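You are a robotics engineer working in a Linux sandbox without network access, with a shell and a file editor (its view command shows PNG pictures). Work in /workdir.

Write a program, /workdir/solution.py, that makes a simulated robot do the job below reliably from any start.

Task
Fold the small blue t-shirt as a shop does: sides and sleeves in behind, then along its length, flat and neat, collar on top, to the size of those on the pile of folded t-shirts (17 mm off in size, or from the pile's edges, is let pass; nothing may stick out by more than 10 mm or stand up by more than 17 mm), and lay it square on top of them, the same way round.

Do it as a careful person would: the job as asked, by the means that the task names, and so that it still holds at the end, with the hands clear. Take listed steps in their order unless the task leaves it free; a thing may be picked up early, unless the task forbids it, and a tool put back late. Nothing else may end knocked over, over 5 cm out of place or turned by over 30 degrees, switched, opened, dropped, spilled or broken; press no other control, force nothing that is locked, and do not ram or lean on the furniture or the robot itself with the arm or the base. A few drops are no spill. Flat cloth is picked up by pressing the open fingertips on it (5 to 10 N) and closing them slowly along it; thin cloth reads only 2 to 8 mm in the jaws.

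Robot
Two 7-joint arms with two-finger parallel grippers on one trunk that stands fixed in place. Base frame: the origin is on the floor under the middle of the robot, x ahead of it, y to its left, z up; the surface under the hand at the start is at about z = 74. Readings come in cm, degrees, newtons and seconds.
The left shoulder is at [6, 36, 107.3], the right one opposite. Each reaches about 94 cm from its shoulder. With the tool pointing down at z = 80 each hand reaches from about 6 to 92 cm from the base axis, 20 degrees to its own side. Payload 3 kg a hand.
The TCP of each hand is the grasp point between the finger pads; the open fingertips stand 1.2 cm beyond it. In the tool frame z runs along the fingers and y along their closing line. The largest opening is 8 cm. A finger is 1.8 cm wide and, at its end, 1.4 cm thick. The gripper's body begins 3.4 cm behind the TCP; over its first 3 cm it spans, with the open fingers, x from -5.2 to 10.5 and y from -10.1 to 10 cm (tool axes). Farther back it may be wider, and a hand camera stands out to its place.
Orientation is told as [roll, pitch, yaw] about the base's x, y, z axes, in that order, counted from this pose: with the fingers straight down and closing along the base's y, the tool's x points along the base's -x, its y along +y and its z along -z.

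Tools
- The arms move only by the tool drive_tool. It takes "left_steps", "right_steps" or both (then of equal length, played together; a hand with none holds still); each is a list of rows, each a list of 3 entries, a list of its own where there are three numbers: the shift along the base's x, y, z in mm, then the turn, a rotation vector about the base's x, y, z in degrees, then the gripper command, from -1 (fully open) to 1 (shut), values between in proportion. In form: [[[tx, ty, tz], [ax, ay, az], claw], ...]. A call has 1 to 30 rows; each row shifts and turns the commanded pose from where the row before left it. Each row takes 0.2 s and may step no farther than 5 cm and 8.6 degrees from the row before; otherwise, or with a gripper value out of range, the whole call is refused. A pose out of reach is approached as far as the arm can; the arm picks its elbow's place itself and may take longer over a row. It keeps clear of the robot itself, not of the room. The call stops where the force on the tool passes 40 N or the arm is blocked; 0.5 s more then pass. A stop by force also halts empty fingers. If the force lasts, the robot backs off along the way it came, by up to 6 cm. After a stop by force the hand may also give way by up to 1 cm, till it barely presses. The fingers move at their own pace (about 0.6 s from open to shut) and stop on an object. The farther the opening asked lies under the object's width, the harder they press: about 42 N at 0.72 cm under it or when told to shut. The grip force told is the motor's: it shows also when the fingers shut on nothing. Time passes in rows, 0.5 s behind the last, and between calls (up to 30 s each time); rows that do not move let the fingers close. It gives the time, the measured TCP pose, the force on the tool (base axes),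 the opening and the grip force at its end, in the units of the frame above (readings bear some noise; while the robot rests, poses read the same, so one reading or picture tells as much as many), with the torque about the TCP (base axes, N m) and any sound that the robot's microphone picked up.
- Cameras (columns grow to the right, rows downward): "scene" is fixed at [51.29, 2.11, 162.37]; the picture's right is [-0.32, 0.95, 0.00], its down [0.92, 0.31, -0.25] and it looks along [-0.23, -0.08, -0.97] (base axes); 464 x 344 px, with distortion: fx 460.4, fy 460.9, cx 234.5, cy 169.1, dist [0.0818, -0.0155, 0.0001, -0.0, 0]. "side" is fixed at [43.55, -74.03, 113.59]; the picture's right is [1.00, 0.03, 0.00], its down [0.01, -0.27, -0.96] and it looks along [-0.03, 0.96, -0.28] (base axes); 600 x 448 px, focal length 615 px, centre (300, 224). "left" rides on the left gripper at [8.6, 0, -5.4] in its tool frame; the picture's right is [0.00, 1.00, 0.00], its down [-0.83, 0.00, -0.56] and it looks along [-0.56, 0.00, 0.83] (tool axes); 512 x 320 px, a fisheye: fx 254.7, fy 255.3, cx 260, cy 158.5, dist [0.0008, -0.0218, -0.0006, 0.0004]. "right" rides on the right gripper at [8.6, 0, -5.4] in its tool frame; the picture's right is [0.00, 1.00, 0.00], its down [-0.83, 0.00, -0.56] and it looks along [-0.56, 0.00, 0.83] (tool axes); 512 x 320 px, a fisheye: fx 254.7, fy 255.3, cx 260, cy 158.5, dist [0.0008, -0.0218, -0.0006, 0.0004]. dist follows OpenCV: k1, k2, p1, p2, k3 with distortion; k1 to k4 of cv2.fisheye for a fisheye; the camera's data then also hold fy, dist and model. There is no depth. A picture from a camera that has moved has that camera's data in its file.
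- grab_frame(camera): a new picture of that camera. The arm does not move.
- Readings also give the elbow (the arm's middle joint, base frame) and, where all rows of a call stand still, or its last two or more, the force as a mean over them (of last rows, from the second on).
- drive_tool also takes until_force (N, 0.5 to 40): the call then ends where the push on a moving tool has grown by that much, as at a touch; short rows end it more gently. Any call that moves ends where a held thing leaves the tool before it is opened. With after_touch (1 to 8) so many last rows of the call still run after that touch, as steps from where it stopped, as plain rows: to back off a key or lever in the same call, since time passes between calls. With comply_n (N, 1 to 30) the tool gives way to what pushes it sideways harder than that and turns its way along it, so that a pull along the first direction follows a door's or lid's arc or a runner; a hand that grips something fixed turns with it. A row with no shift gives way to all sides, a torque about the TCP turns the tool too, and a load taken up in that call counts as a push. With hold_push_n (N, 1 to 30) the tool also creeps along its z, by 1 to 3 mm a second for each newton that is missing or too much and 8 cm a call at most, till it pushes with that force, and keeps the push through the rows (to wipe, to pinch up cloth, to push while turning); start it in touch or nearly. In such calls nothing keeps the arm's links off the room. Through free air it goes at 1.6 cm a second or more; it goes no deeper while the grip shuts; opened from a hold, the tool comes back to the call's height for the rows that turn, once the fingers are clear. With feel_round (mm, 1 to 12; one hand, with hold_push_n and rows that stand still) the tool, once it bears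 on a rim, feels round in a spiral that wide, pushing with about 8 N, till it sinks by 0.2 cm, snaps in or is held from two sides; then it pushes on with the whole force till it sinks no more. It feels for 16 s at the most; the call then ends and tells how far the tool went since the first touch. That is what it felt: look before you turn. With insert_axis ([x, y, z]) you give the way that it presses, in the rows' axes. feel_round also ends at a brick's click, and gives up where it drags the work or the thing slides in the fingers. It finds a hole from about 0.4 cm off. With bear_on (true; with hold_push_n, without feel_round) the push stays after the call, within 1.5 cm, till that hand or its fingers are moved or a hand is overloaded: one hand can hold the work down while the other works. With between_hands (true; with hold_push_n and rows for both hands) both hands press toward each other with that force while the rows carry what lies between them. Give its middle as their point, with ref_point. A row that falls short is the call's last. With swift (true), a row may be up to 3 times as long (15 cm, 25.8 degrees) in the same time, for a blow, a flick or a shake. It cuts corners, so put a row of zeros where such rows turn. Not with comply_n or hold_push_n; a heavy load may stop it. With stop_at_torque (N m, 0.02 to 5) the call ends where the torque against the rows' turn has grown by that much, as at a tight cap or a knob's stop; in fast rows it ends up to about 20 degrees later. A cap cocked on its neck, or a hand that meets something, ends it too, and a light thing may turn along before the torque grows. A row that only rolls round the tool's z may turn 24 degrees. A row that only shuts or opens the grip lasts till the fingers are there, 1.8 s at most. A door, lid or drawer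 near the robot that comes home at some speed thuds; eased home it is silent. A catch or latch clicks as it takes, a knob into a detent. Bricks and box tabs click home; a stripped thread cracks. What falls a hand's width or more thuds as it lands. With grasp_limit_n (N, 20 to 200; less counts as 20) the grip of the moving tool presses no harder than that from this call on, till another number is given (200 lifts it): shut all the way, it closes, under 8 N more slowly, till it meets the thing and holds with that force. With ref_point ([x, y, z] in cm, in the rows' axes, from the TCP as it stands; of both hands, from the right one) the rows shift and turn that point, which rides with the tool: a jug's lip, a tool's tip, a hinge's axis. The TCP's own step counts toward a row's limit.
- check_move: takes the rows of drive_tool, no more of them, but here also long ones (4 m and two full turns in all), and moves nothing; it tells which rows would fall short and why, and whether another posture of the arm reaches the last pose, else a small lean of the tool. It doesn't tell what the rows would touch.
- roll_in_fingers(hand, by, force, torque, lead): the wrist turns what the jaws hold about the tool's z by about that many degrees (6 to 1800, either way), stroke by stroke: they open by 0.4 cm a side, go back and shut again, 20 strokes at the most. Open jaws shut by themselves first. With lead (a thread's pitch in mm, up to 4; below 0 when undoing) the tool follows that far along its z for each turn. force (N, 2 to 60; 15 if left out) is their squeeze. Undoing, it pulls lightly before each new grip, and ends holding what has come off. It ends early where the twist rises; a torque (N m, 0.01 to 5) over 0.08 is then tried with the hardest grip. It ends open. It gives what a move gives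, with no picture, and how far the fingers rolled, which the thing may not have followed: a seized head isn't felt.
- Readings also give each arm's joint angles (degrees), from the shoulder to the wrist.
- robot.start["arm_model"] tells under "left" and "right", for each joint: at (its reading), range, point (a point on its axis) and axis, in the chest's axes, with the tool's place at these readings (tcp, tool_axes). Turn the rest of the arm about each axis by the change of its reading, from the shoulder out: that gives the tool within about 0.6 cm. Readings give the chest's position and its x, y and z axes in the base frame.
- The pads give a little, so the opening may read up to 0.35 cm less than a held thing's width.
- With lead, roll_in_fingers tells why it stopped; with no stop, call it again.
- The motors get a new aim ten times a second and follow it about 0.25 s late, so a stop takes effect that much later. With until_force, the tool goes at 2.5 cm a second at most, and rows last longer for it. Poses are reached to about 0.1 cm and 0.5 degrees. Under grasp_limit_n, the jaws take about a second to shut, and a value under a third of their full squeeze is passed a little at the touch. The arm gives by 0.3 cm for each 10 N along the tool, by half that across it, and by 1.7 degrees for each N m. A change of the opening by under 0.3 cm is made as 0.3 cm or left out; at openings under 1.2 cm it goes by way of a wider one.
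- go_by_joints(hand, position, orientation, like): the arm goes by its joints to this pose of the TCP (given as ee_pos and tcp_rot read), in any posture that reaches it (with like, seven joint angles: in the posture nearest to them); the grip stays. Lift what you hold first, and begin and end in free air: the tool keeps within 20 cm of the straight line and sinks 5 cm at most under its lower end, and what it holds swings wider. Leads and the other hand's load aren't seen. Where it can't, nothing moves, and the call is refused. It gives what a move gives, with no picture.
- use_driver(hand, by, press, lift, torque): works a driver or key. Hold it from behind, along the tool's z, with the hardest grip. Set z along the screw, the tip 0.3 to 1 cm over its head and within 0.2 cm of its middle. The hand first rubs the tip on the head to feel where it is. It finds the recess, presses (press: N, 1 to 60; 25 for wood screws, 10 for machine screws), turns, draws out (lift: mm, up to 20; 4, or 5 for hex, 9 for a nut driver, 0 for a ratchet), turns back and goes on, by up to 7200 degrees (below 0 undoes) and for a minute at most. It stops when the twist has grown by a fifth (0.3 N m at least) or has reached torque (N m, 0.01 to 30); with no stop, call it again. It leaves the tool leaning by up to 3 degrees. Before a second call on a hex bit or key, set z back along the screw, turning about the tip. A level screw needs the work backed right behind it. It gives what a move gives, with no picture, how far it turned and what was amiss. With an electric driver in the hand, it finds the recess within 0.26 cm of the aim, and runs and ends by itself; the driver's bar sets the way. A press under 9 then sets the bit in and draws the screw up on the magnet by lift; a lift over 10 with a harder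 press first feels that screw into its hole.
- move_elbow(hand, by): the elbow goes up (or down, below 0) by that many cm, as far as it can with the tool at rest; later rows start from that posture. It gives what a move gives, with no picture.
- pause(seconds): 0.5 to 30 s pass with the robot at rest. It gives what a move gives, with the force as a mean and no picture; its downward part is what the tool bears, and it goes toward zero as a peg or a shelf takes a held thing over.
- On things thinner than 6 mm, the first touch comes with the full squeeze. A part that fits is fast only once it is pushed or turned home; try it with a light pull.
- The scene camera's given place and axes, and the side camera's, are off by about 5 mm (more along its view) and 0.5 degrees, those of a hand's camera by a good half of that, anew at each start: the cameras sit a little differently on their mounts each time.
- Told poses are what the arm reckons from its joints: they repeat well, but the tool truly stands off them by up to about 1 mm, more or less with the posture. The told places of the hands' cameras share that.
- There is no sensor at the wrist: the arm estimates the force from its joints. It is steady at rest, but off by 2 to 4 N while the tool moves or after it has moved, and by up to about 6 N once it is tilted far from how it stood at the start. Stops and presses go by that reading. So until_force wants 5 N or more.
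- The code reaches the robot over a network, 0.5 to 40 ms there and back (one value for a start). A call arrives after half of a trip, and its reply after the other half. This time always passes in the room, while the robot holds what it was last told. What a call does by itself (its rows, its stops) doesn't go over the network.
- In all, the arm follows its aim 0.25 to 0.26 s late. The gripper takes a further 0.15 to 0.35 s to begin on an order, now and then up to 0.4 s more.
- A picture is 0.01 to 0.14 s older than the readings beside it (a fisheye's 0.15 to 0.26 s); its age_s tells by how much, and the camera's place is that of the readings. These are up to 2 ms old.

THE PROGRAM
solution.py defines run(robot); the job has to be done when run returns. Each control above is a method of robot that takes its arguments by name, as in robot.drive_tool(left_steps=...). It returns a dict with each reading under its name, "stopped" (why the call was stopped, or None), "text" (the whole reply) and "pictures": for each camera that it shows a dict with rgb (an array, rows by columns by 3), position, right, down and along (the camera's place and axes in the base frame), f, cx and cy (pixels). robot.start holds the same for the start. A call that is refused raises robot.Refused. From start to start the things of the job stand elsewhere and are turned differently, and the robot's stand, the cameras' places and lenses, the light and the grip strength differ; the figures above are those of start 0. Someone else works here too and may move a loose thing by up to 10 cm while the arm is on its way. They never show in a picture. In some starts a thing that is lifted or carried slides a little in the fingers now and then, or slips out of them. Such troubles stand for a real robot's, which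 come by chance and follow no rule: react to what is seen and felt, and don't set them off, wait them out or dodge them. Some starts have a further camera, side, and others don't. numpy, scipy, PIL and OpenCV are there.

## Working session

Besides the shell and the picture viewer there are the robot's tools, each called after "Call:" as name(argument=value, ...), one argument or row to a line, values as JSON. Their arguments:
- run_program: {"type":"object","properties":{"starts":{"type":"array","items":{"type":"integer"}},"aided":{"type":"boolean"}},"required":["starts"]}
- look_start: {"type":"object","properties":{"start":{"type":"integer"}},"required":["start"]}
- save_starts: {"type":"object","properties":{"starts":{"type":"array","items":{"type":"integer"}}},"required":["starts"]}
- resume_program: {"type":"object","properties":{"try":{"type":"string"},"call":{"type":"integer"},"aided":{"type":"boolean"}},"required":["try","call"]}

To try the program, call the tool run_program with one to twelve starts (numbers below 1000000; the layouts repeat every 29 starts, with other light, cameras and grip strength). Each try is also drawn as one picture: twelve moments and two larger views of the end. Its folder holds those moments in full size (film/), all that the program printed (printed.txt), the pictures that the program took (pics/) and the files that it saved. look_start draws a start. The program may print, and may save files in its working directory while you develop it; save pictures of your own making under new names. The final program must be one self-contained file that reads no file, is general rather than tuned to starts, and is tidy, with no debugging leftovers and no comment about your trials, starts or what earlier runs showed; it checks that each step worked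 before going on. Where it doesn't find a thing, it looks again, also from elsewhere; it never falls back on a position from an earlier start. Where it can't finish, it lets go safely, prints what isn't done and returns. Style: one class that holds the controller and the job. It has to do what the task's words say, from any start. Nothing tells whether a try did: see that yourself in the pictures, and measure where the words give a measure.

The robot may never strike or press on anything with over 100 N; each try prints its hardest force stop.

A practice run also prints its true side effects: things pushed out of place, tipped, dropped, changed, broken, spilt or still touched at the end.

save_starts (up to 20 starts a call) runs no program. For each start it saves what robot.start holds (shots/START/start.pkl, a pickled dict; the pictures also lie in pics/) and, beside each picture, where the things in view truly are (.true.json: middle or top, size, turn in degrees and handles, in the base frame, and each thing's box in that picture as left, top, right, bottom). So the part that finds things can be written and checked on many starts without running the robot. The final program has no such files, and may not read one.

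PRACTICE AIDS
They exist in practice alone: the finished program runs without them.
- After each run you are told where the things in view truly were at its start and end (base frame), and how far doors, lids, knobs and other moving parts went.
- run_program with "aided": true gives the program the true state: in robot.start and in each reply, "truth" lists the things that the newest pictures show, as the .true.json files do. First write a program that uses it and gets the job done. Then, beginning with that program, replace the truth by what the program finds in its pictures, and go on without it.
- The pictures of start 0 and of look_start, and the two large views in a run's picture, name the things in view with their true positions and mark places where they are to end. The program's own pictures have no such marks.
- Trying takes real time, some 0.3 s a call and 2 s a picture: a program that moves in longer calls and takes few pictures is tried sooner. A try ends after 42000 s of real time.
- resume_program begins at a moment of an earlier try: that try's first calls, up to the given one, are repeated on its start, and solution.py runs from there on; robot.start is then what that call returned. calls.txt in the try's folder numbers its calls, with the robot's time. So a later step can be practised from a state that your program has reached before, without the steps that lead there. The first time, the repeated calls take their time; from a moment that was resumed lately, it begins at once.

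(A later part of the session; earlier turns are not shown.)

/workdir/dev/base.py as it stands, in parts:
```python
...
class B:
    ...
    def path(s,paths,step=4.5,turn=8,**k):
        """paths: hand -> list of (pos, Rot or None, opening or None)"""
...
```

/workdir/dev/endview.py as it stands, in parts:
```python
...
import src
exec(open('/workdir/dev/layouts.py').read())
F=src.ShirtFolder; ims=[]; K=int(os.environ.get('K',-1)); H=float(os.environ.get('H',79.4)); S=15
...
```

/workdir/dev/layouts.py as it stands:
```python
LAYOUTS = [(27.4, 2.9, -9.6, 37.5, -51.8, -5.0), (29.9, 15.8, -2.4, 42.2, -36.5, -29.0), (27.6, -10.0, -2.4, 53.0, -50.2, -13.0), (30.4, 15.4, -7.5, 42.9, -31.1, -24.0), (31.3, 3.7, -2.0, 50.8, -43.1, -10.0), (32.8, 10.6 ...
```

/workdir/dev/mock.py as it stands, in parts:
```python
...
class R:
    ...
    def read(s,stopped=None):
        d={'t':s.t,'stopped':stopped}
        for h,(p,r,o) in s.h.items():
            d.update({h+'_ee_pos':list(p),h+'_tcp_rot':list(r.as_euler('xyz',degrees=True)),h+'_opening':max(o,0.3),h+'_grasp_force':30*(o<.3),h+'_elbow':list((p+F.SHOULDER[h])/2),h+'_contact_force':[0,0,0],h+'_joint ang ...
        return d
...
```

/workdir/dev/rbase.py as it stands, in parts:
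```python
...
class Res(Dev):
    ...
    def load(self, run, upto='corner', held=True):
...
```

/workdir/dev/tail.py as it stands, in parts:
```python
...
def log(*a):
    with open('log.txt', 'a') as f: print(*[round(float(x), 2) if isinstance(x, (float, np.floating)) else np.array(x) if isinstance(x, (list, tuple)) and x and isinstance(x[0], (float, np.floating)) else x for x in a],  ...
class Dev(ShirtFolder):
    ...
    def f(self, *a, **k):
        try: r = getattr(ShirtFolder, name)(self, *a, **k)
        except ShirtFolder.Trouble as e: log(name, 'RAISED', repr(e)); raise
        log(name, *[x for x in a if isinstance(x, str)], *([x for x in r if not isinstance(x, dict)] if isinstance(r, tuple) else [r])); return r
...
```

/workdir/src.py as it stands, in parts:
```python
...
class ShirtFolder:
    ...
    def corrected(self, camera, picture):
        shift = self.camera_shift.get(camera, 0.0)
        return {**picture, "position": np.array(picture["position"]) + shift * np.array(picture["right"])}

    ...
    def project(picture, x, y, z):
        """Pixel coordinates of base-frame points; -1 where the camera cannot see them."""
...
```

View /tmp/m.png

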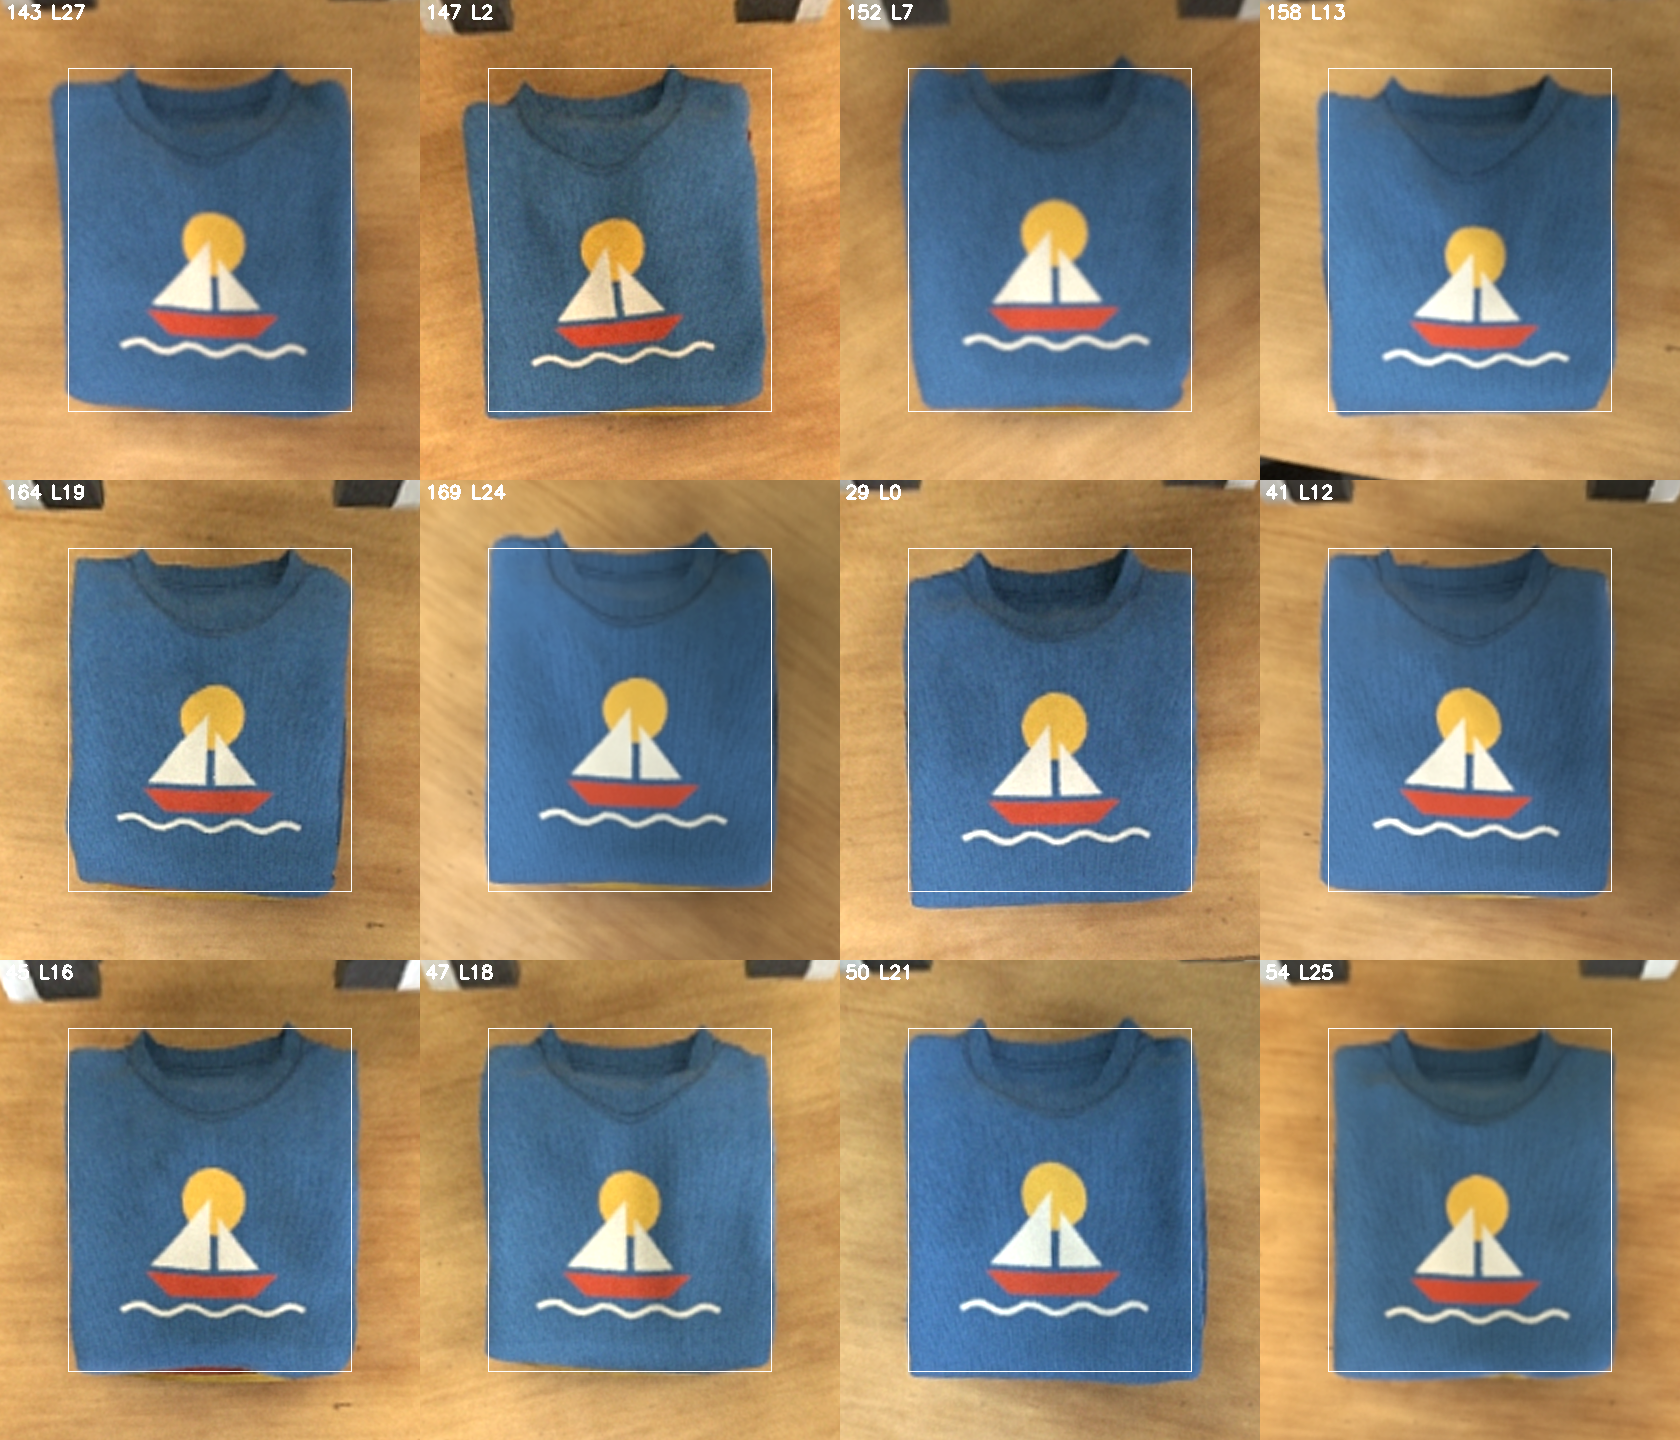

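```bash
cd /workdir; grep -v -E '^    J|Tred|^  look' runs/029_start158/log.txt | cut -c1-200 | awk '/side_is_in left/{f=1} f' | grep -v Tblue | head -70; grep -i -E 'force|stop' runs/029_start158/calls.txt | cut -c1-250 | head
```

```text
side_is_in left True
better_place [32.98 10.41 -5.71]
  t=89.6  |l [37.77, 16.02, 82.66] err[0.14 0.02 0.03] F[2.0, 0.6, 1.1] o8.00 g0 |r [61.08, 9.51, 82.57] err[-0.03 -0.12 -0.06] F[2.0, 0.4, -0.3] o7.94 g0
  t=93.5  |l [42.35, 11.52, 83.62] err[ 0.22  0.02 -0.01] F[-0.3, 3.1, 1.5] o8.00 g0 |r [65.67, 4.97, 83.57] err[ 0.06 -0.16 -0.06] F[2.2, -0.2, 0.2] o7.94 g0
  t=97.9  |l [64.55, 22.36, 95.16] err[ 0.23  0.01 -0.02] F[1.1, 1.6, 2.2] o4.59 g0 |r [61.34, -7.69, 95.04] err[ 0.   -0.19 -0.14] F[1.8, -0.5, 0.5] o4.56 g0
fit 2 [32.27 11.46 -6.8 ] 0.96 stray 1.15
square_up [32.19 10.86 -5.49] [18.27 18.48]
  t=100.9  |l [74.82, 14.3, 75.6] err[ 0.3  -0.02  0.22] F[0.5, 0.8, 6.0] o4.59 g1 |r [73.17, -0.68, 75.63] err[ 0.08 -0.07  0.38] F[0.2, -0.3, 7.7] o4.56 g0
  t=107.7  |l [72.53, 14.43, 75.7] err[ 0.3  -0.11  0.32] F[1.4, 0.8, 5.8] o0.50 g45 |r [70.98, -0.44, 75.64] err[ 0.18 -0.05  0.41] F[2.9, 0.8, 8.1] o0.90 g6
pinch [(0.5, 44.7), (0.9, 5.6)]
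  t=109.1  |l [70.65, 14.68, 82.98] err[ 0.24 -0.01  0.02] F[-0.2, 1.4, 0.4] o0.47 g45 |r [69.0, -0.36, 82.58] err[ 0.   -0.11 -0.13] F[1.6, 0.9, -1.4] o0.40 g36
  t=110.8  |l [53.97, 15.94, 92.84] err[ 0.18 -0.05 -0.02] F[1.3, 0.3, 1.2] o0.47 g45 |r [52.52, 0.96, 92.33] err[-0.1  -0.08 -0.15] F[1.4, 0.3, 0.1] o0.40 g35
  t=112.8  |l [35.47, 17.33, 77.56] err[ 0.12 -0.11  0.03] F[-0.2, 0.4, 2.4] o0.47 g45 |r [34.35, 2.44, 77.39] err[-0.08 -0.03  0.01] F[0.8, -0.1, 1.6] o0.40 g35
  t=114.8  |l [32.86, 17.58, 84.44] err[ 0.21 -0.07 -0.07] F[1.7, 0.2, 2.1] o2.98 g0 |r [31.66, 2.61, 84.3] err[-0.08 -0.07 -0.08] F[0.4, 0.2, -0.6] o3.01 g0
  t=117.1  |l [52.84, 20.1, 94.51] err[ 0.25  0.02 -0.02] F[1.7, 2.4, 1.5] o2.98 g0 |r [51.5, -2.88, 94.25] err[-0.18  0.01 -0.13] F[1.8, -1.5, -1.4] o3.01 g0
fold_length None
  t=122.0  |l [66.13, 39.41, 101.17] err[ 0.13  0.   -0.01] F[-1.0, 1.8, 1.8] o3.97 g0 |r [39.6, 9.37, 99.69] err[ 0.01 -0.21 -0.08] F[2.4, 1.7, -0.7] o4.00 g0
  t=124.0  |r [39.51, 9.45, 99.69] err[-0.08 -0.13 -0.08] F[1.8, 1.1, -0.6] o4.00 g0
square_up [ 41.21   9.48 176.06] [18.56 18.79]
measure_folded blue [ 41.13   9.49 176.06] [23.29 18.88]
length_is_folded True
  t=127.3  |r [36.44, -30.61, 101.83] err[-0.12 -0.11 -0.1 ] F[3.6, -0.7, 0.1] o4.00 g0
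square_up [ 38.66 -30.01  12.08] [16.74 18.27]
square_up [ 38.66 -30.01  12.08] [16.74 18.27]
measure_folded red [ 38.69 -30.    12.08] [21.57 17.7 ]
staging_place [56.58 -3.4  27.08]
  t=133.0  |r [41.05, 9.34, 82.8] err[-0.08 -0.15 -0.08] F[3.3, -0.3, -1.0] o8.00 g0
  t=139.5  |r [41.18, 9.47, 76.37] err[ 0.05 -0.02  0.49] F[2.9, -0.1, 9.4] o7.97 g0
  t=140.5  |r [41.03, 9.33, 83.72] err[-0.1  -0.16 -0.16] F[1.0, -0.1, -1.9] o8.00 g0
  t=142.2  |r [39.08, 8.42, 99.75] err[-0.07 -0.19 -0.02] F[2.0, -0.7, -0.4] o4.00 g0
square_up [42.1   9.44 27.24] [18.44 18.87]
measure_folded blue [42.15  9.47 27.24] [22.68 18.86]
  t=144.1  |r [42.1, 9.3, 82.86] err[-0.05 -0.17 -0.02] F[1.2, -1.9, 0.1] o8.00 g0
  t=148.2  |r [56.48, -3.58, 83.82] err[-0.1  -0.18 -0.06] F[1.6, -1.2, -0.2] o8.00 g0
  t=150.0  |r [54.63, -4.59, 99.74] err[-0.02 -0.21 -0.03] F[2.0, 0.1, -0.8] o4.00 g0
square_up [56.13 -2.97 26.38] [18.32 18.74]
measure_folded blue [56.22 -2.92 26.38] [22.82 18.73]
  t=152.7  |r [36.53, -30.69, 101.82] err[-0.04 -0.24 -0.11] F[1.7, 0.4, 0.4] o4.00 g0
square_up [ 38.48 -30.04  12.07] [16.71 18.23]
square_up [ 38.48 -30.04  12.07] [16.71 18.23]
measure_folded red [ 38.57 -30.02  12.07] [21.53 17.67]
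  t=155.9  |r [51.0, -14.47, 86.15] err[-0.04 -0.22 -0.03] F[1.1, 1.0, -0.1] o4.31 g0
corner 52 0.38 -0.06
  t=158.1  |r [51.03, -14.43, 75.94] err[-0.01 -0.18  0.21] F[1.4, 0.8, 5.0] o4.31 g0
  t=164.6  |r [51.86, -12.51, 76.0] err[-0.02 -0.19  0.27] F[1.3, -2.6, 7.1] o0.59 g24
pinch [(0.59, 24.5)]
  t=166.7  |r [47.13, -19.35, 89.28] err[-0.04 -0.21 -0.06] F[2.0, 1.1, -2.3] o0.53 g45
tail [24.5  -0.28] 1.72
  t=168.3  |r [43.65, -22.93, 89.25] err[-0.05 -0.16 -0.09] F[2.4, 0.9, -2.3] o0.53 g45
tail [19.5   0.23] 1.65
  t=169.9  |r [41.55, -27.62, 89.31] err[-0.03 -0.16 -0.03] F[1.8, 0.0, 0.6] o0.53 g45
tail [14.5  -0.99] 2.27
  t=171.6  |r [38.08, -34.54, 88.99] err[-0.07 -0.24 -0.07] F[1.2, 0.4, -1.5] o0.53 g45
  t=173.2  |r [31.9, -38.53, 80.79] err[ 0.01 -0.24 -0.04] F[2.2, 0.0, 0.4] o0.53 g45
  t=175.8  |r [30.93, -39.6, 87.72] err[-0.04 -0.12 -0.11] F[2.8, -0.8, -0.2] o3.01 g0
lay_on_pile None
  t=179.7  |r [36.32, -30.96, 103.81] err[ 0.02 -0.25 -0.12] F[3.6, -1.2, -1.0] o4.03 g0
square_up [ 38.26 -29.87  12.91] [18.7  19.97]
measure_folded blue [ 38.28 -29.86  12.91] [22.37 19.53]
lies_on_pile True
```

```bash
cd /workdir; grep -v -E '^    J|Tred|^  look|Tblue' runs/029_start47/log.txt | cut -c1-200 | awk '/^corner/{f=1} f' | head -20; echo; grep -n -E 'F\[[^]]*, ([2-9][0-9])\.[0-9]\]' runs/029_*/log.txt | cut -c1-230 | head -30; head -30 runs/029_start158/calls.txt | cut -c1-200
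```

```text
corner 54 0.43 -0.32
  t=145.1  |r [77.91, -30.74, 76.0] err[-0.06  0.1   0.25] F[-0.4, 0.1, 4.4] o4.04 g0
  t=146.8 stopped in row 4 (right hand): the held thing left the tool; the commanded pose is now the measured one |r [79.44, -29.48, 76.16] err[0. 0. 0.] F[0.7, -1.5, 2.1] o1.42 g1
STOP {'right': array([ 79.53, -29.43,  75.75, -47.94,   2.23,   2.01,   0.  ])} stopped in row 4 (right hand): the held thing left the tool; the commanded pose is now the measured one a turn about the
  t=147.9  |r [79.67, -29.37, 76.07] err[0.14 0.06 0.32] F[-0.7, -1.0, 7.4] o0.61 g24
pinch [(0.61, 24.0)]
  t=150.1  |r [71.6, -33.68, 89.18] err[-0.01  0.01 -0.07] F[-1.1, 0.1, -1.2] o0.56 g23
tail [24.5  -0.25] 3.24
  t=151.6  |r [67.82, -37.17, 89.15] err[ 0.01  0.06 -0.1 ] F[0.9, -0.9, -1.0] o0.56 g22
tail [19.5  -1.65] 2.37
  t=153.2  |r [63.44, -39.56, 89.17] err[ 0.03  0.06 -0.08] F[0.1, 0.9, -1.0] o0.56 g22
tail [14.5  -1.75] 1.34
  t=154.8  |r [56.71, -42.99, 88.84] err[-0.02  0.04 -0.11] F[1.9, 0.6, -1.2] o0.56 g23
  t=156.3  |r [49.76, -44.7, 80.58] err[0.03 0.03 0.03] F[0.5, 0.3, 0.8] o0.56 g23
  t=158.1  |r [48.4, -45.46, 87.47] err[ 0.   -0.04 -0.08] F[1.3, 0.5, -3.4] o2.96 g0
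lay_on_pile None
  t=160.4  |r [56.9, -39.34, 103.78] err[ 0.05  0.08 -0.06] F[-1.1, -0.5, -0.5] o3.96 g0
square_up [ 59.64 -39.65 -12.26] [19.02 19.49]
measure_folded blue [ 59.71 -39.67 -12.26] [23.15 19.45]
lies_on_pile True

runs/029_start147/log.txt:24:  t=9.4 a hand fell short |r [52.72, -50.06, 79.12] err[0. 0. 0.] F[-9.1, 1.0, 22.0] o4.06 g0
1 0.2 s grab_frame
2 0.2 s grab_frame
3 0.3 s grab_frame
4 0.3 s grab_frame
5 0.6 s grab_frame
6 0.7 s grab_frame
7 0.7 s grab_frame
8 0.8 s grab_frame
9 2.7 s drive_tool
10 2.7 s grab_frame
11 2.8 s grab_frame
12 5.5 s drive_tool
13 5.6 s grab_frame
14 7.6 s drive_tool
15 7.7 s grab_frame
16 10.1 s drive_tool
17 12.1 s drive_tool
18 13.2 s drive_tool
19 15.1 s drive_tool
20 17.1 s drive_tool
21 18.0 s drive_tool
22 20.1 s drive_tool
23 22.1 s drive_tool
24 24.0 s drive_tool
25 26.0 s drive_tool
26 26.9 s drive_tool
27 29.2 s drive_tool
28 29.3 s grab_frame
29 32.2 s drive_tool
30 32.2 s grab_frame
```

```bash
cd /workdir; for s in 158 47 147; do echo == $s; grep -v -E '^    J|Tred|^  look|Tblue' runs/029_start$s/log.txt | cut -c1-260 | sed -n 1,28p; done; grep -h '^feel' runs/029_*/log.txt | tr '\n' ' '
```

```text
== 158
{}
  t=2.7  |l [42.41, 34.38, 101.61] err[-0.04 -0.02 -0.06] F[-0.1, 0.9, 1.1] o4.00 g0 |r [51.66, 0.36, 101.67] err[-0.    0.08 -0.  ] F[2.8, -0.7, -0.2] o3.97 g0
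fit 0 [27.3  19.88 -7.61] 0.98 stray 0.56
  t=5.5  |r [35.24, -24.04, 101.77] err[-0.01  0.04 -0.02] F[3.0, 0.1, -0.8] o3.97 g0
  t=7.6  |r [36.58, -29.97, 101.75] err[-0.05  0.06 -0.04] F[2.5, -0.5, -2.2] o3.97 g0
square_up [ 38.65 -30.11  12.19] [16.73 18.36]
square_up [ 38.65 -30.11  12.19] [16.73 18.36]
measure_folded red [ 38.72 -30.1   12.19] [21.69 17.75]
  t=10.1  |r [38.73, -30.05, 81.2] err[0.01 0.05 0.  ] F[0.2, -0.8, 0.7] o3.97 g0
  t=12.1 a hand fell short |r [38.72, -30.06, 79.38] err[0. 0. 0.] F[1.5, 1.4, -1.1] o3.97 g0
  t=13.2 stopped in row 3 (right hand): the force on the tool passed its limit at 51 N (the readings are from after the stop); the commanded pose is now the measured one |r [38.7, -30.09, 79.2] err[0. 0. 0.] F[0.9, 0.1, 0.2] o3.97 g0
  t=15.1  |r [38.64, -30.07, 78.86] err[-0.06  0.02 -0.34] F[-1.9, -0.4, 7.4] o3.97 g0
  t=17.1  |r [38.66, -30.1, 78.84] err[-0.04 -0.01 -0.36] F[-0.1, 0.2, 9.5] o3.97 g0
  t=18.0  |r [38.66, -30.09, 86.56] err[ 0.    0.01 -0.28] F[2.0, 0.7, 0.1] o3.97 g0
feel right 77.64
  t=20.1  |l [48.19, 25.11, 77.21] err[ 0.01 -0.05  0.01] F[-1.3, 0.3, 1.5] o4.00 g0
  t=22.1  |l [48.15, 25.14, 75.81] err[-0.03 -0.02 -1.39] F[-1.0, -0.2, 2.0] o4.00 g0
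  t=24.0 a hand fell short |l [48.25, 25.15, 75.45] err[0. 0. 0.] F[-3.1, 2.2, 9.2] o4.00 g0
  t=26.0  |l [48.25, 25.15, 75.45] err[0. 0. 0.] F[-3.2, 2.0, 9.0] o4.00 g0
  t=26.9  |l [48.12, 25.21, 83.13] err[-0.13  0.06 -0.32] F[-0.6, 1.1, 1.1] o4.00 g0
feel left 74.25
  t=29.2  |r [36.61, -30.57, 101.88] err[ 0.   -0.01 -0.05] F[1.8, -1.5, 0.1] o3.97 g0
square_up [ 38.59 -30.06  12.15] [16.71 18.24]
square_up [ 38.59 -30.06  12.15] [16.71 18.24]
measure_folded red [ 38.68 -30.04  12.15] [21.56 17.67]
  t=32.2  |l [42.3, 33.94, 101.67] err[ 0.02 -0.08  0.02] F[0.8, 1.5, 0.8] o4.00 g0 |r [52.97, 0.31, 101.57] err[ 0.06 -0.01 -0.08] F[2.7, 0.0, -0.1] o3.97 g0
fit 0 [27.24 19.94 -7.73] 0.99 stray 0.59
better_place [28.74 15.44 -7.73]
== 47
{}
  t=2.5  |l [47.51, 23.98, 101.72] err[-0.01 -0.02  0.05] F[0.6, -0.6, -1.1] o4.00 g0 |r [62.47, -7.98, 101.64] err[-0.05  0.02 -0.03] F[-0.5, -0.2, -0.4] o4.00 g0
fit 0 [34.03  8.21  0.5 ] 0.99 stray 0.26
  t=5.3  |r [58.51, -37.75, 101.78] err[-0.03 -0.03 -0.01] F[0.3, -0.5, -1.9] o4.00 g0
square_up [ 59.2  -39.69 -12.7 ] [16.85 18.43]
square_up [ 59.2  -39.69 -12.7 ] [16.85 18.43]
measure_folded red [ 59.29 -39.7  -12.7 ] [21.81 17.84]
  t=7.1  |r [59.31, -39.71, 81.2] err[ 0.02 -0.01  0.  ] F[-0.3, -0.5, -2.4] o4.00 g0
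  t=8.7 stopped in row 6 (right hand): the force on the tool passed its limit at 40 N (the readings are from after the stop); the commanded pose is now the measured one |r [59.3, -39.73, 79.36] err[0. 0. 0.] F[-1.1, 0.0, -0.7] o4.00 g0
  t=10.6  |r [59.26, -39.72, 78.76] err[-0.04  0.01 -0.6 ] F[-3.1, -0.6, 7.5] o4.00 g0
  t=12.5  |r [59.26, -39.72, 78.75] err[-0.04  0.01 -0.61] F[-3.5, -0.4, 8.6] o4.00 g0
  t=13.4  |r [59.29, -39.73, 86.26] err[ 0.03 -0.01 -0.49] F[-0.2, -0.4, -2.4] o4.00 g0
feel right 77.55
  t=15.6  |l [53.97, 16.41, 77.31] err[0.01 0.03 0.11] F[-0.2, -1.1, -0.3] o4.00 g0
  t=17.5 a hand fell short |l [54.01, 16.34, 75.47] err[0. 0. 0.] F[-2.0, 1.3, 8.6] o4.00 g0
  t=19.4  |l [54.01, 16.35, 75.47] err[ 0.    0.01 -0.  ] F[-2.2, 1.3, 9.1] o4.00 g0
  t=20.3  |l [53.91, 16.41, 83.05] err[-0.1   0.06 -0.42] F[-0.1, -1.1, -0.7] o4.00 g0
feel left 74.27
  t=22.1  |r [57.13, -39.21, 101.89] err[-0.04  0.02  0.05] F[-0.9, -0.6, 0.3] o4.00 g0
square_up [ 59.25 -39.66 -12.54] [16.9  18.46]
square_up [ 59.25 -39.66 -12.54] [16.9  18.46]
measure_folded red [ 59.26 -39.67 -12.54] [21.87 17.88]
  t=24.6  |l [46.85, 24.25, 101.74] err[-0.01 -0.07  0.07] F[1.7, -0.2, -0.4] o4.00 g0 |r [62.08, -7.56, 101.72] err[-0.06 -0.01  0.05] F[0.7, 0.2, -0.7] o4.00 g0
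fit 0 [34.1   8.18  0.53] 0.98 stray 0.26
better_place None
  t=27.8  |l [36.03, -7.31, 85.24] err[-0.02 -0.    0.04] F[1.2, 0.6, -0.1] o2.90 g0 |r [68.08, -16.07, 85.23] err[-0.03  0.06  0.03] F[0.6, -0.4, -0.3] o3.29 g0
fit 0 [34.02  8.36  0.16] 0.96 stray 0.27
  t=30.1  |l [36.08, -7.21, 75.38] err[ 0.05 -0.05  0.28] F[0.3, 1.7, 4.1] o2.90 g0 |r [67.94, -16.22, 75.38] err[-0.02  0.05  0.28] F[-1.4, -1.4, 4.6] o3.29 g0
== 147
{}
  t=3.1  |l [41.89, 6.77, 101.72] err[-0.06  0.    0.05] F[1.3, 1.4, -0.7] o4.02 g0 |r [54.12, -26.43, 101.61] err[ 0.01 -0.01 -0.06] F[0.8, -1.9, -0.4] o4.06 g0
fit 0 [ 27.42 -10.09  -2.22] 0.99 stray 0.38
  t=5.6  |r [49.68, -49.46, 101.8] err[-0.05 -0.04  0.01] F[-0.2, 0.5, -0.9] o4.06 g0
square_up [ 52.66 -50.04 -11.59] [16.83 18.46]
square_up [ 52.66 -50.04 -11.59] [16.83 18.46]
measure_folded red [ 52.75 -50.06 -11.59] [21.81 17.84]
  t=7.5  |r [52.76, -50.11, 81.26] err[ 0.01 -0.05  0.06] F[-0.8, -0.4, -1.0] o4.06 g0
  t=9.4 a hand fell short |r [52.72, -50.06, 79.12] err[0. 0. 0.] F[-9.1, 1.0, 22.0] o4.06 g0
  t=11.4  |r [52.71, -50.07, 78.84] err[-0.01 -0.01 -0.28] F[-4.2, 1.6, 9.5] o4.04 g0
  t=13.3  |r [52.71, -50.07, 78.84] err[-0.01 -0.01 -0.28] F[-4.3, 1.6, 9.3] o4.04 g0
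  t=14.3  |r [52.71, -50.08, 86.58] err[ 0.   -0.01 -0.26] F[1.2, -0.8, -1.1] o4.06 g0
feel right 77.64
  t=16.4  |l [47.63, -2.89, 77.22] err[-0.09 -0.02  0.02] F[-1.1, -0.7, -1.1] o4.02 g0
  t=18.4 a hand fell short |l [47.69, -2.94, 75.46] err[0. 0. 0.] F[-1.1, 3.2, 8.8] o4.03 g0
  t=20.4  |l [47.69, -2.94, 75.46] err[ 0.  0. -0.] F[-1.0, 3.1, 9.1] o4.03 g0
  t=21.3  |l [47.65, -2.84, 82.98] err[-0.04  0.1  -0.48] F[0.5, 1.2, -1.0] o4.02 g0
feel left 74.26
  t=23.1  |r [50.64, -49.71, 101.99] err[ 0.01 -0.09  0.06] F[1.3, -0.7, 0.0] o4.06 g0
square_up [ 52.57 -50.03 -11.57] [16.75 18.37]
square_up [ 52.57 -50.03 -11.57] [16.75 18.37]
measure_folded red [ 52.62 -50.04 -11.57] [21.63 17.76]
  t=25.4  |l [40.99, 5.35, 101.69] err[-0.01 -0.05  0.03] F[2.0, -1.5, -0.9] o4.02 g0 |r [54.78, -27.14, 101.71] err[0.03 0.02 0.05] F[1.4, -1.4, -0.7] o4.06 g0
fit 0 [27.39 -9.99 -2.15] 0.99 stray 0.36
better_place None
  t=28.2  |l [28.56, -25.66, 85.26] err[-0.05 -0.11  0.07] F[1.2, -0.1, 0.1] o3.12 g0 |r [60.31, -35.95, 85.21] err[ 0.09 -0.09  0.02] F[-1.4, 0.8, 0.3] o3.35 g0
fit 0 [ 27.48 -10.37  -1.74] 0.93 stray 1.06
  t=30.6  |l [28.66, -25.92, 75.4] err[-0.01 -0.12  0.31] F[1.6, 2.9, 5.9] o3.12 g0 |r [60.77, -36.03, 75.41] err[ 0.13 -0.02  0.32] F[-0.6, 0.6, 5.9] o3.34 g0
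feel right 77.63 feel left 74.27 feel right 77.64 feel left 74.26 feel right 77.51 feel left 74.27 feel right 77.64 feel left 74.25 feel right 77.65 feel left 74.27 feel right 77.65 feel left 74.25 feel right 77.62 feel left 74.25 feel right 77.69 feel left 74.27 feel right 77.61 feel left 74.25 feel right 77.55 feel left 74.27 feel right 77.57 feel left 74.26 feel right 77.62 feel left 74.29 
```

```bash
cd /workdir; cat > dev/sleeves.py <<'E'
import sys,re,numpy as np
np.set_printoptions(precision=1,suppress=True,linewidth=220,floatmode='fixed',sign='+')
def R(a): a=np.radians(a); return np.array([[np.cos(a),-np.sin(a)],[np.sin(a),np.cos(a)]])
def nums(l): return np.array([float(x) for x in re.findall(r'-?\d+\.?\d*',l)])
for d in sys.argv[1:]:
    T=None; out=[]; pre=''
    for l in open(d+'/log.txt'):
        if 'Tblue' in l: v=nums(l); T=dict(c=v[:3],own=v[3:15].reshape(4,3),neck=v[15:18],top=v[18])
        if l.startswith('square_up') and T and np.linalg.norm(T['neck'][:2]-T['own'][0,:2])>35 and np.linalg.norm(nums(l)[:2]-T['own'][:2,:2].mean(0))<4:
            s=nums(l); pre='strip '+' '.join(str(np.r_[(p[:2]-s[:2])@R(s[2]),p[2]-74]) for p in T['own'][2:])+' top %.1f'%(T['top']-74)
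        if l.startswith('measure_folded blue'):
            v=nums(l); z=74 if T['c'][2]<78 else 78.2
            out.append(' '.join(str(np.r_[(p[:2]-v[:2])@R(v[2]),p[2]-z]) for p in T['own'][2:])+' top %.1f com %.1f'%(T['top']-z,T['c'][2]-z))
    if out: print(d[5:].ljust(13),pre,'|',out[0],'|',out[-1])
E
python dev/sleeves.py runs/018_* runs/029_* runs/017_*; ls runs/029_start158/film runs/029_start158/*.png | tr '\n' ' '
```

```text
018_start106  strip [+34.2  -4.8  +1.8] [+33.9  +5.1  +1.1] top 2.0 | [+3.5 -6.6 +1.2] [+2.8 -3.5 +2.4] top 3.5 com 1.3 | [+4.2 -7.2 +1.1] [+3.5 -4.4 +2.2] top 3.1 com 1.1
018_start114  strip [+34.3  -4.2  +1.9] [+34.3  +4.5  +1.1] top 2.3 | [+3.1 +1.2 +0.9] [+1.9 -3.2 +2.5] top 3.4 com 1.3 | [+4.2 +2.2 +0.6] [+3.5 -2.3 +1.6] top 3.2 com 1.1
018_start119  strip [+34.4  -5.5  +1.5] [+34.5  +5.1  +0.9] top 2.3 | [+2.5 -7.8 +1.3] [-0.5 +1.0 +1.2] top 4.3 com 1.6 | [+2.4 -7.4 +1.1] [-0.5 +2.1 +0.6] top 3.7 com 1.3
018_start122  strip [+34.3  -4.3  +1.6] [+34.2  +5.0  +0.5] top 2.3 | [+5.4 -2.6 +0.9] [+1.4 +7.4 +1.7] top 3.8 com 1.4 | [+5.0 -1.6 +0.9] [+1.4 +8.4 +1.6] top 3.7 com 1.2
018_start123  strip [+35.1  -4.2  +1.7] [+34.5  +4.9  +1.2] top 2.1 | [+4.4 +2.4 +1.1] [+3.1 -3.7 +1.8] top 3.7 com 1.3 | [+6.1 +3.2 +0.4] [+5.7 -3.3 +1.6] top 3.1 com 1.1
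018_start127  strip [+34.3  -4.5  +1.5] [+33.8  +5.4  +1.0] top 2.3 | [+5.2 -2.7 +0.6] [+2.4 -5.2 +2.4] top 3.6 com 1.3 | [+5.0 -1.8 +0.4] [+2.5 -4.7 +2.0] top 3.2 com 1.2
018_start129  strip [+34.2  -5.2  +1.2] [+34.7  +3.6  +1.1] top 2.8 | [+2.9 -7.4 +0.9] [+3.8 +6.3 +0.9] top 4.0 com 1.4 | [+2.4 -6.8 +0.9] [+3.3 +7.4 +0.9] top 3.2 com 1.2
018_start133  strip [+34.2  -4.1  +1.6] [+34.3  +5.0  +0.7] top 2.7 | [+3.6 -6.8 +1.0] [+2.9 +4.3 +1.0] top 3.8 com 1.3 | [+3.8 -6.3 +1.0] [+3.1 +5.0 +0.9] top 3.4 com 1.2
018_start140  strip [+34.2  -4.1  +1.8] [+33.7  +5.6  +1.1] top 2.1 | [+3.8 -5.5 +1.0] [-1.5 -2.3 +2.6] top 3.4 com 1.4 | [+4.0 -5.2 +0.8] [+0.3 -2.2 +2.2] top 3.1 com 1.2
018_start87   strip [+34.3  -3.6  +1.7] [+34.0  +4.5  +1.3] top 2.3 | [+5.3 -4.2 +1.0] [+3.1 +6.9 +1.0] top 3.8 com 1.3 | [+5.0 -4.0 +0.9] [+2.9 +7.2 +0.9] top 3.3 com 1.1
018_start88   strip [+34.2  -4.4  +1.6] [+34.3  +5.0  +0.6] top 2.4 | [+6.1 -3.3 +1.1] [+4.7 +7.3 +1.0] top 3.5 com 1.3 | [+6.0 -3.2 +0.9] [+5.0 +8.1 +0.9] top 3.1 com 1.1
029_start143  strip [+34.4  -5.2  +1.6] [+34.3  +5.3  +0.8] top 2.2 | [+5.6 -5.1 +1.0] [+1.3 -1.0 +0.5] top 3.7 com 1.3 | [+5.4 -4.6 +0.9] [+1.2 +0.4 +0.4] top 3.5 com 1.2
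029_start147  strip [+34.4  -4.8  +1.6] [+33.7  +5.3  +0.6] top 2.1 | [+4.7 -6.7 +0.9] [-0.5 -2.6 +2.7] top 3.9 com 1.4 | [+5.0 -6.4 +1.1] [+0.7 -3.1 +2.6] top 3.2 com 1.2
029_start152  strip [+34.3  -4.2  +1.6] [+33.9  +5.7  +0.9] top 2.4 | [+5.5 -3.4 +1.1] [+2.5 -4.9 +2.3] top 3.7 com 1.4 | [+5.7 -2.4 +1.0] [+3.2 -4.0 +1.9] top 3.4 com 1.2
029_start158  strip [+34.5  -5.1  +1.7] [+34.1  +4.5  +1.0] top 2.0 | [+3.5 +1.5 +0.5] [+1.8 +7.3 +1.0] top 4.1 com 1.4 | [+2.6 +2.4 +0.4] [+0.9 +9.0 +0.9] top 3.8 com 1.2
029_start164  strip [+34.6  -4.4  +1.5] [+34.7  +5.0  +1.1] top 2.1 | [+4.9 -5.6 +1.3] [+2.1 -3.7 +2.5] top 4.1 com 1.4 | [+4.9 -5.4 +1.3] [+2.8 -3.7 +1.9] top 3.6 com 1.2
029_start169  strip [+33.9  -5.3  +1.7] [+34.1  +5.2  +1.0] top 2.2 | [+6.9 -5.0 +1.0] [+1.7 -4.1 +1.8] top 3.3 com 1.3 | [+5.7 -5.0 +1.1] [+1.6 -4.0 +1.7] top 3.4 com 1.2
029_start29   strip [+34.8  -4.3  +1.7] [+34.4  +4.1  +1.2] top 2.4 | [+4.9 -3.5 +1.1] [+2.5 -3.9 +2.4] top 3.6 com 1.4 | [+5.2 -2.7 +1.1] [+3.2 -3.9 +2.1] top 3.2 com 1.2
029_start41   strip [+34.4  -4.4  +1.6] [+34.5  +5.4  +0.8] top 2.2 | [+5.3 -2.5 +0.8] [-1.3 -0.2 +2.5] top 3.9 com 1.4 | [+5.4 -2.3 +0.8] [-0.3 -0.7 +2.3] top 3.3 com 1.2
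029_start45   strip [+34.5  -4.8  +1.8] [+34.5  +4.6  +1.1] top 2.3 | [+5.0 -5.4 +1.0] [+0.5 -0.5 +0.5] top 3.6 com 1.3 | [+5.5 -4.9 +1.0] [+1.5 +0.1 +0.4] top 3.3 com 1.2
029_start47   strip [+34.2  -5.1  +1.7] [+34.2  +5.0  +1.0] top 2.1 | [+3.7 -8.8 +1.4] [+4.7 +4.4 +0.9] top 3.8 com 1.4 | [+3.7 -7.9 +1.3] [+5.2 +5.4 +0.9] top 3.3 com 1.2
029_start50   strip [+34.5  -4.7  +1.3] [+34.0  +4.8  +1.2] top 2.4 | [+5.2 -2.0 +0.5] [-0.1 +0.2 +2.0] top 3.7 com 1.3 | [+4.8 -2.1 +0.4] [+0.1 -0.0 +1.8] top 3.2 com 1.1
029_start54   strip [+34.6  -4.4  +1.7] [+34.3  +5.2  +1.1] top 2.2 | [+6.7 -3.5 +1.0] [+2.6 -5.0 +1.9] top 3.4 com 1.3 | [+6.6 -3.1 +1.0] [+3.1 -4.4 +1.8] top 3.3 com 1.2
017_start58   strip [+34.2  -4.9  +1.8] [+33.3  +6.0  +1.0] top 2.4 | [+0.8 -4.2 +1.0] [+1.9 -4.9 +2.3] top 3.7 com 1.3 | [+0.6 -4.2 +1.3] [+1.2 -5.4 +2.0] top 3.1 com 1.1
017_start75   strip [+34.8  -5.1  +1.3] [+33.9  +5.1  +1.0] top 2.2 | [+1.2 -5.8 +0.9] [-1.5 -1.2 +2.5] top 3.7 com 1.4 | [+1.1 -4.7 +0.9] [-1.0 -0.9 +2.3] top 3.2 com 1.2
017_start77   strip [+34.0  -4.3  +1.7] [+33.8  +4.7  +1.1] top 2.3 | [+5.6 -4.0 +1.0] [+3.6 -4.0 +1.9] top 3.2 com 1.1 | [+4.5 -3.6 +0.9] [+2.3 -4.1 +1.8] top 3.1 com 1.1
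017_start85   strip [+34.4  -5.1  +1.7] [+33.8  +5.1  +0.9] top 2.3 | [+2.5 +3.0 +0.9] [+1.9 -4.7 +1.9] top 3.5 com 1.2 | [+3.2 +4.0 +0.4] [+2.6 -4.2 +1.4] top 3.1 com 1.0
017_start89   strip [+34.8  -4.3  +1.4] [+34.7  +4.5  +0.9] top 2.1 | [+1.6 -5.8 +0.8] [+1.7 -3.5 +2.4] top 3.4 com 1.3 | [+1.6 -6.2 +0.8] [+2.0 -4.0 +2.2] top 2.9 com 1.0
runs/029_start158/00look_left.png runs/029_start158/00look_right.png runs/029_start158/00look_scene.png runs/029_start158/00look_side.png runs/029_start158/01look_left.png runs/029_start158/01look_right.png runs/029_start158/01look_scene.png runs/029_start158/01look_side.png runs/029_start158/02look_left.png runs/029_start158/02look_right.png runs/029_start158/03look_right.png runs/029_start158/04look_right.png runs/029_start158/05look_right.png runs/029_start158/06look_left.png runs/029_start158/06look_right.png runs/029_start158/07look_left.png runs/029_start158/07look_right.png runs/029_start158/08look_left.png runs/029_start158/08look_right.png runs/029_start158/09look_left.png runs/029_start158/09look_right.png runs/029_start158/10look_left.png runs/029_start158/10look_right.png runs/029_start158/11look_left.png runs/029_start158/11look_right.png runs/029_start158/12look_left.png runs/029_start158/12look_right.png runs/029_start158/13look_right.png runs/029_start158/14look_right.png runs/029_start158/15look_right.png runs/029_start158/16look_right.png runs/029_start158/17look_right.png runs/029_start158/18look_right.png runs/029_start158/19look_right.png runs/029_start158/20look_right.png runs/029_start158/21look_right.png runs/029_start158/22look_right.png runs/029_start158/23end_scene.png runs/029_start158/23end_side.png runs/029_start158/film.png  runs/029_start158/film: 00_0s.png 01_1s.png 02_20s.png 03_32s.png 04_53s.png 05_66s.png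 06_90s.png 07_108s.png 08_133s.png 09_148s.png 10_176s.png 11_180s.png 
```

```bash
cd /workdir; cat > dev/sidecrop.py <<'E'
import sys,glob,pickle,cv2,numpy as np
sys.path[:0]=['/workdir']
import src
exec(open('/workdir/dev/layouts.py').read())
ims=[]
for d in sys.argv[1:]:
    n=int(d.split('start')[-1]); P=np.array(LAYOUTS[n%29][3:]); f=glob.glob(d+'/*end_side.pkl')
    if not f: continue
    p=pickle.load(open(f[0],'rb')); u,v=src.ShirtFolder.project(p,*np.float32([P[0],P[1],78])); u,v=float(u),float(v)
    dist=np.linalg.norm(np.array(p['position'])-(P[0],P[1],78)); r=17*p['f']/dist
    im=cv2.warpAffine(np.ascontiguousarray(p['rgb'][...,::-1]),np.array([[r/260,0,u-r],[0,r/260,v-r*.7]]),(520,364),flags=cv2.INTER_CUBIC|cv2.WARP_INVERSE_MAP)
    cv2.putText(im,str(n),(5,18),0,.6,(255,255,255),2); ims.append(im)
while len(ims)%3: ims.append(ims[0]*0)
cv2.imwrite('/tmp/m.png',np.vstack([np.hstack(ims[i:i+3]) for i in range(0,len(ims),3)]))
E
rm -f /tmp/m.png; python dev/sidecrop.py runs/029_*; ls -la /tmp/m.png
```

```text
-rw-r--r-- 1 agent agent 219495 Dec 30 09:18 /tmp/m.png
```

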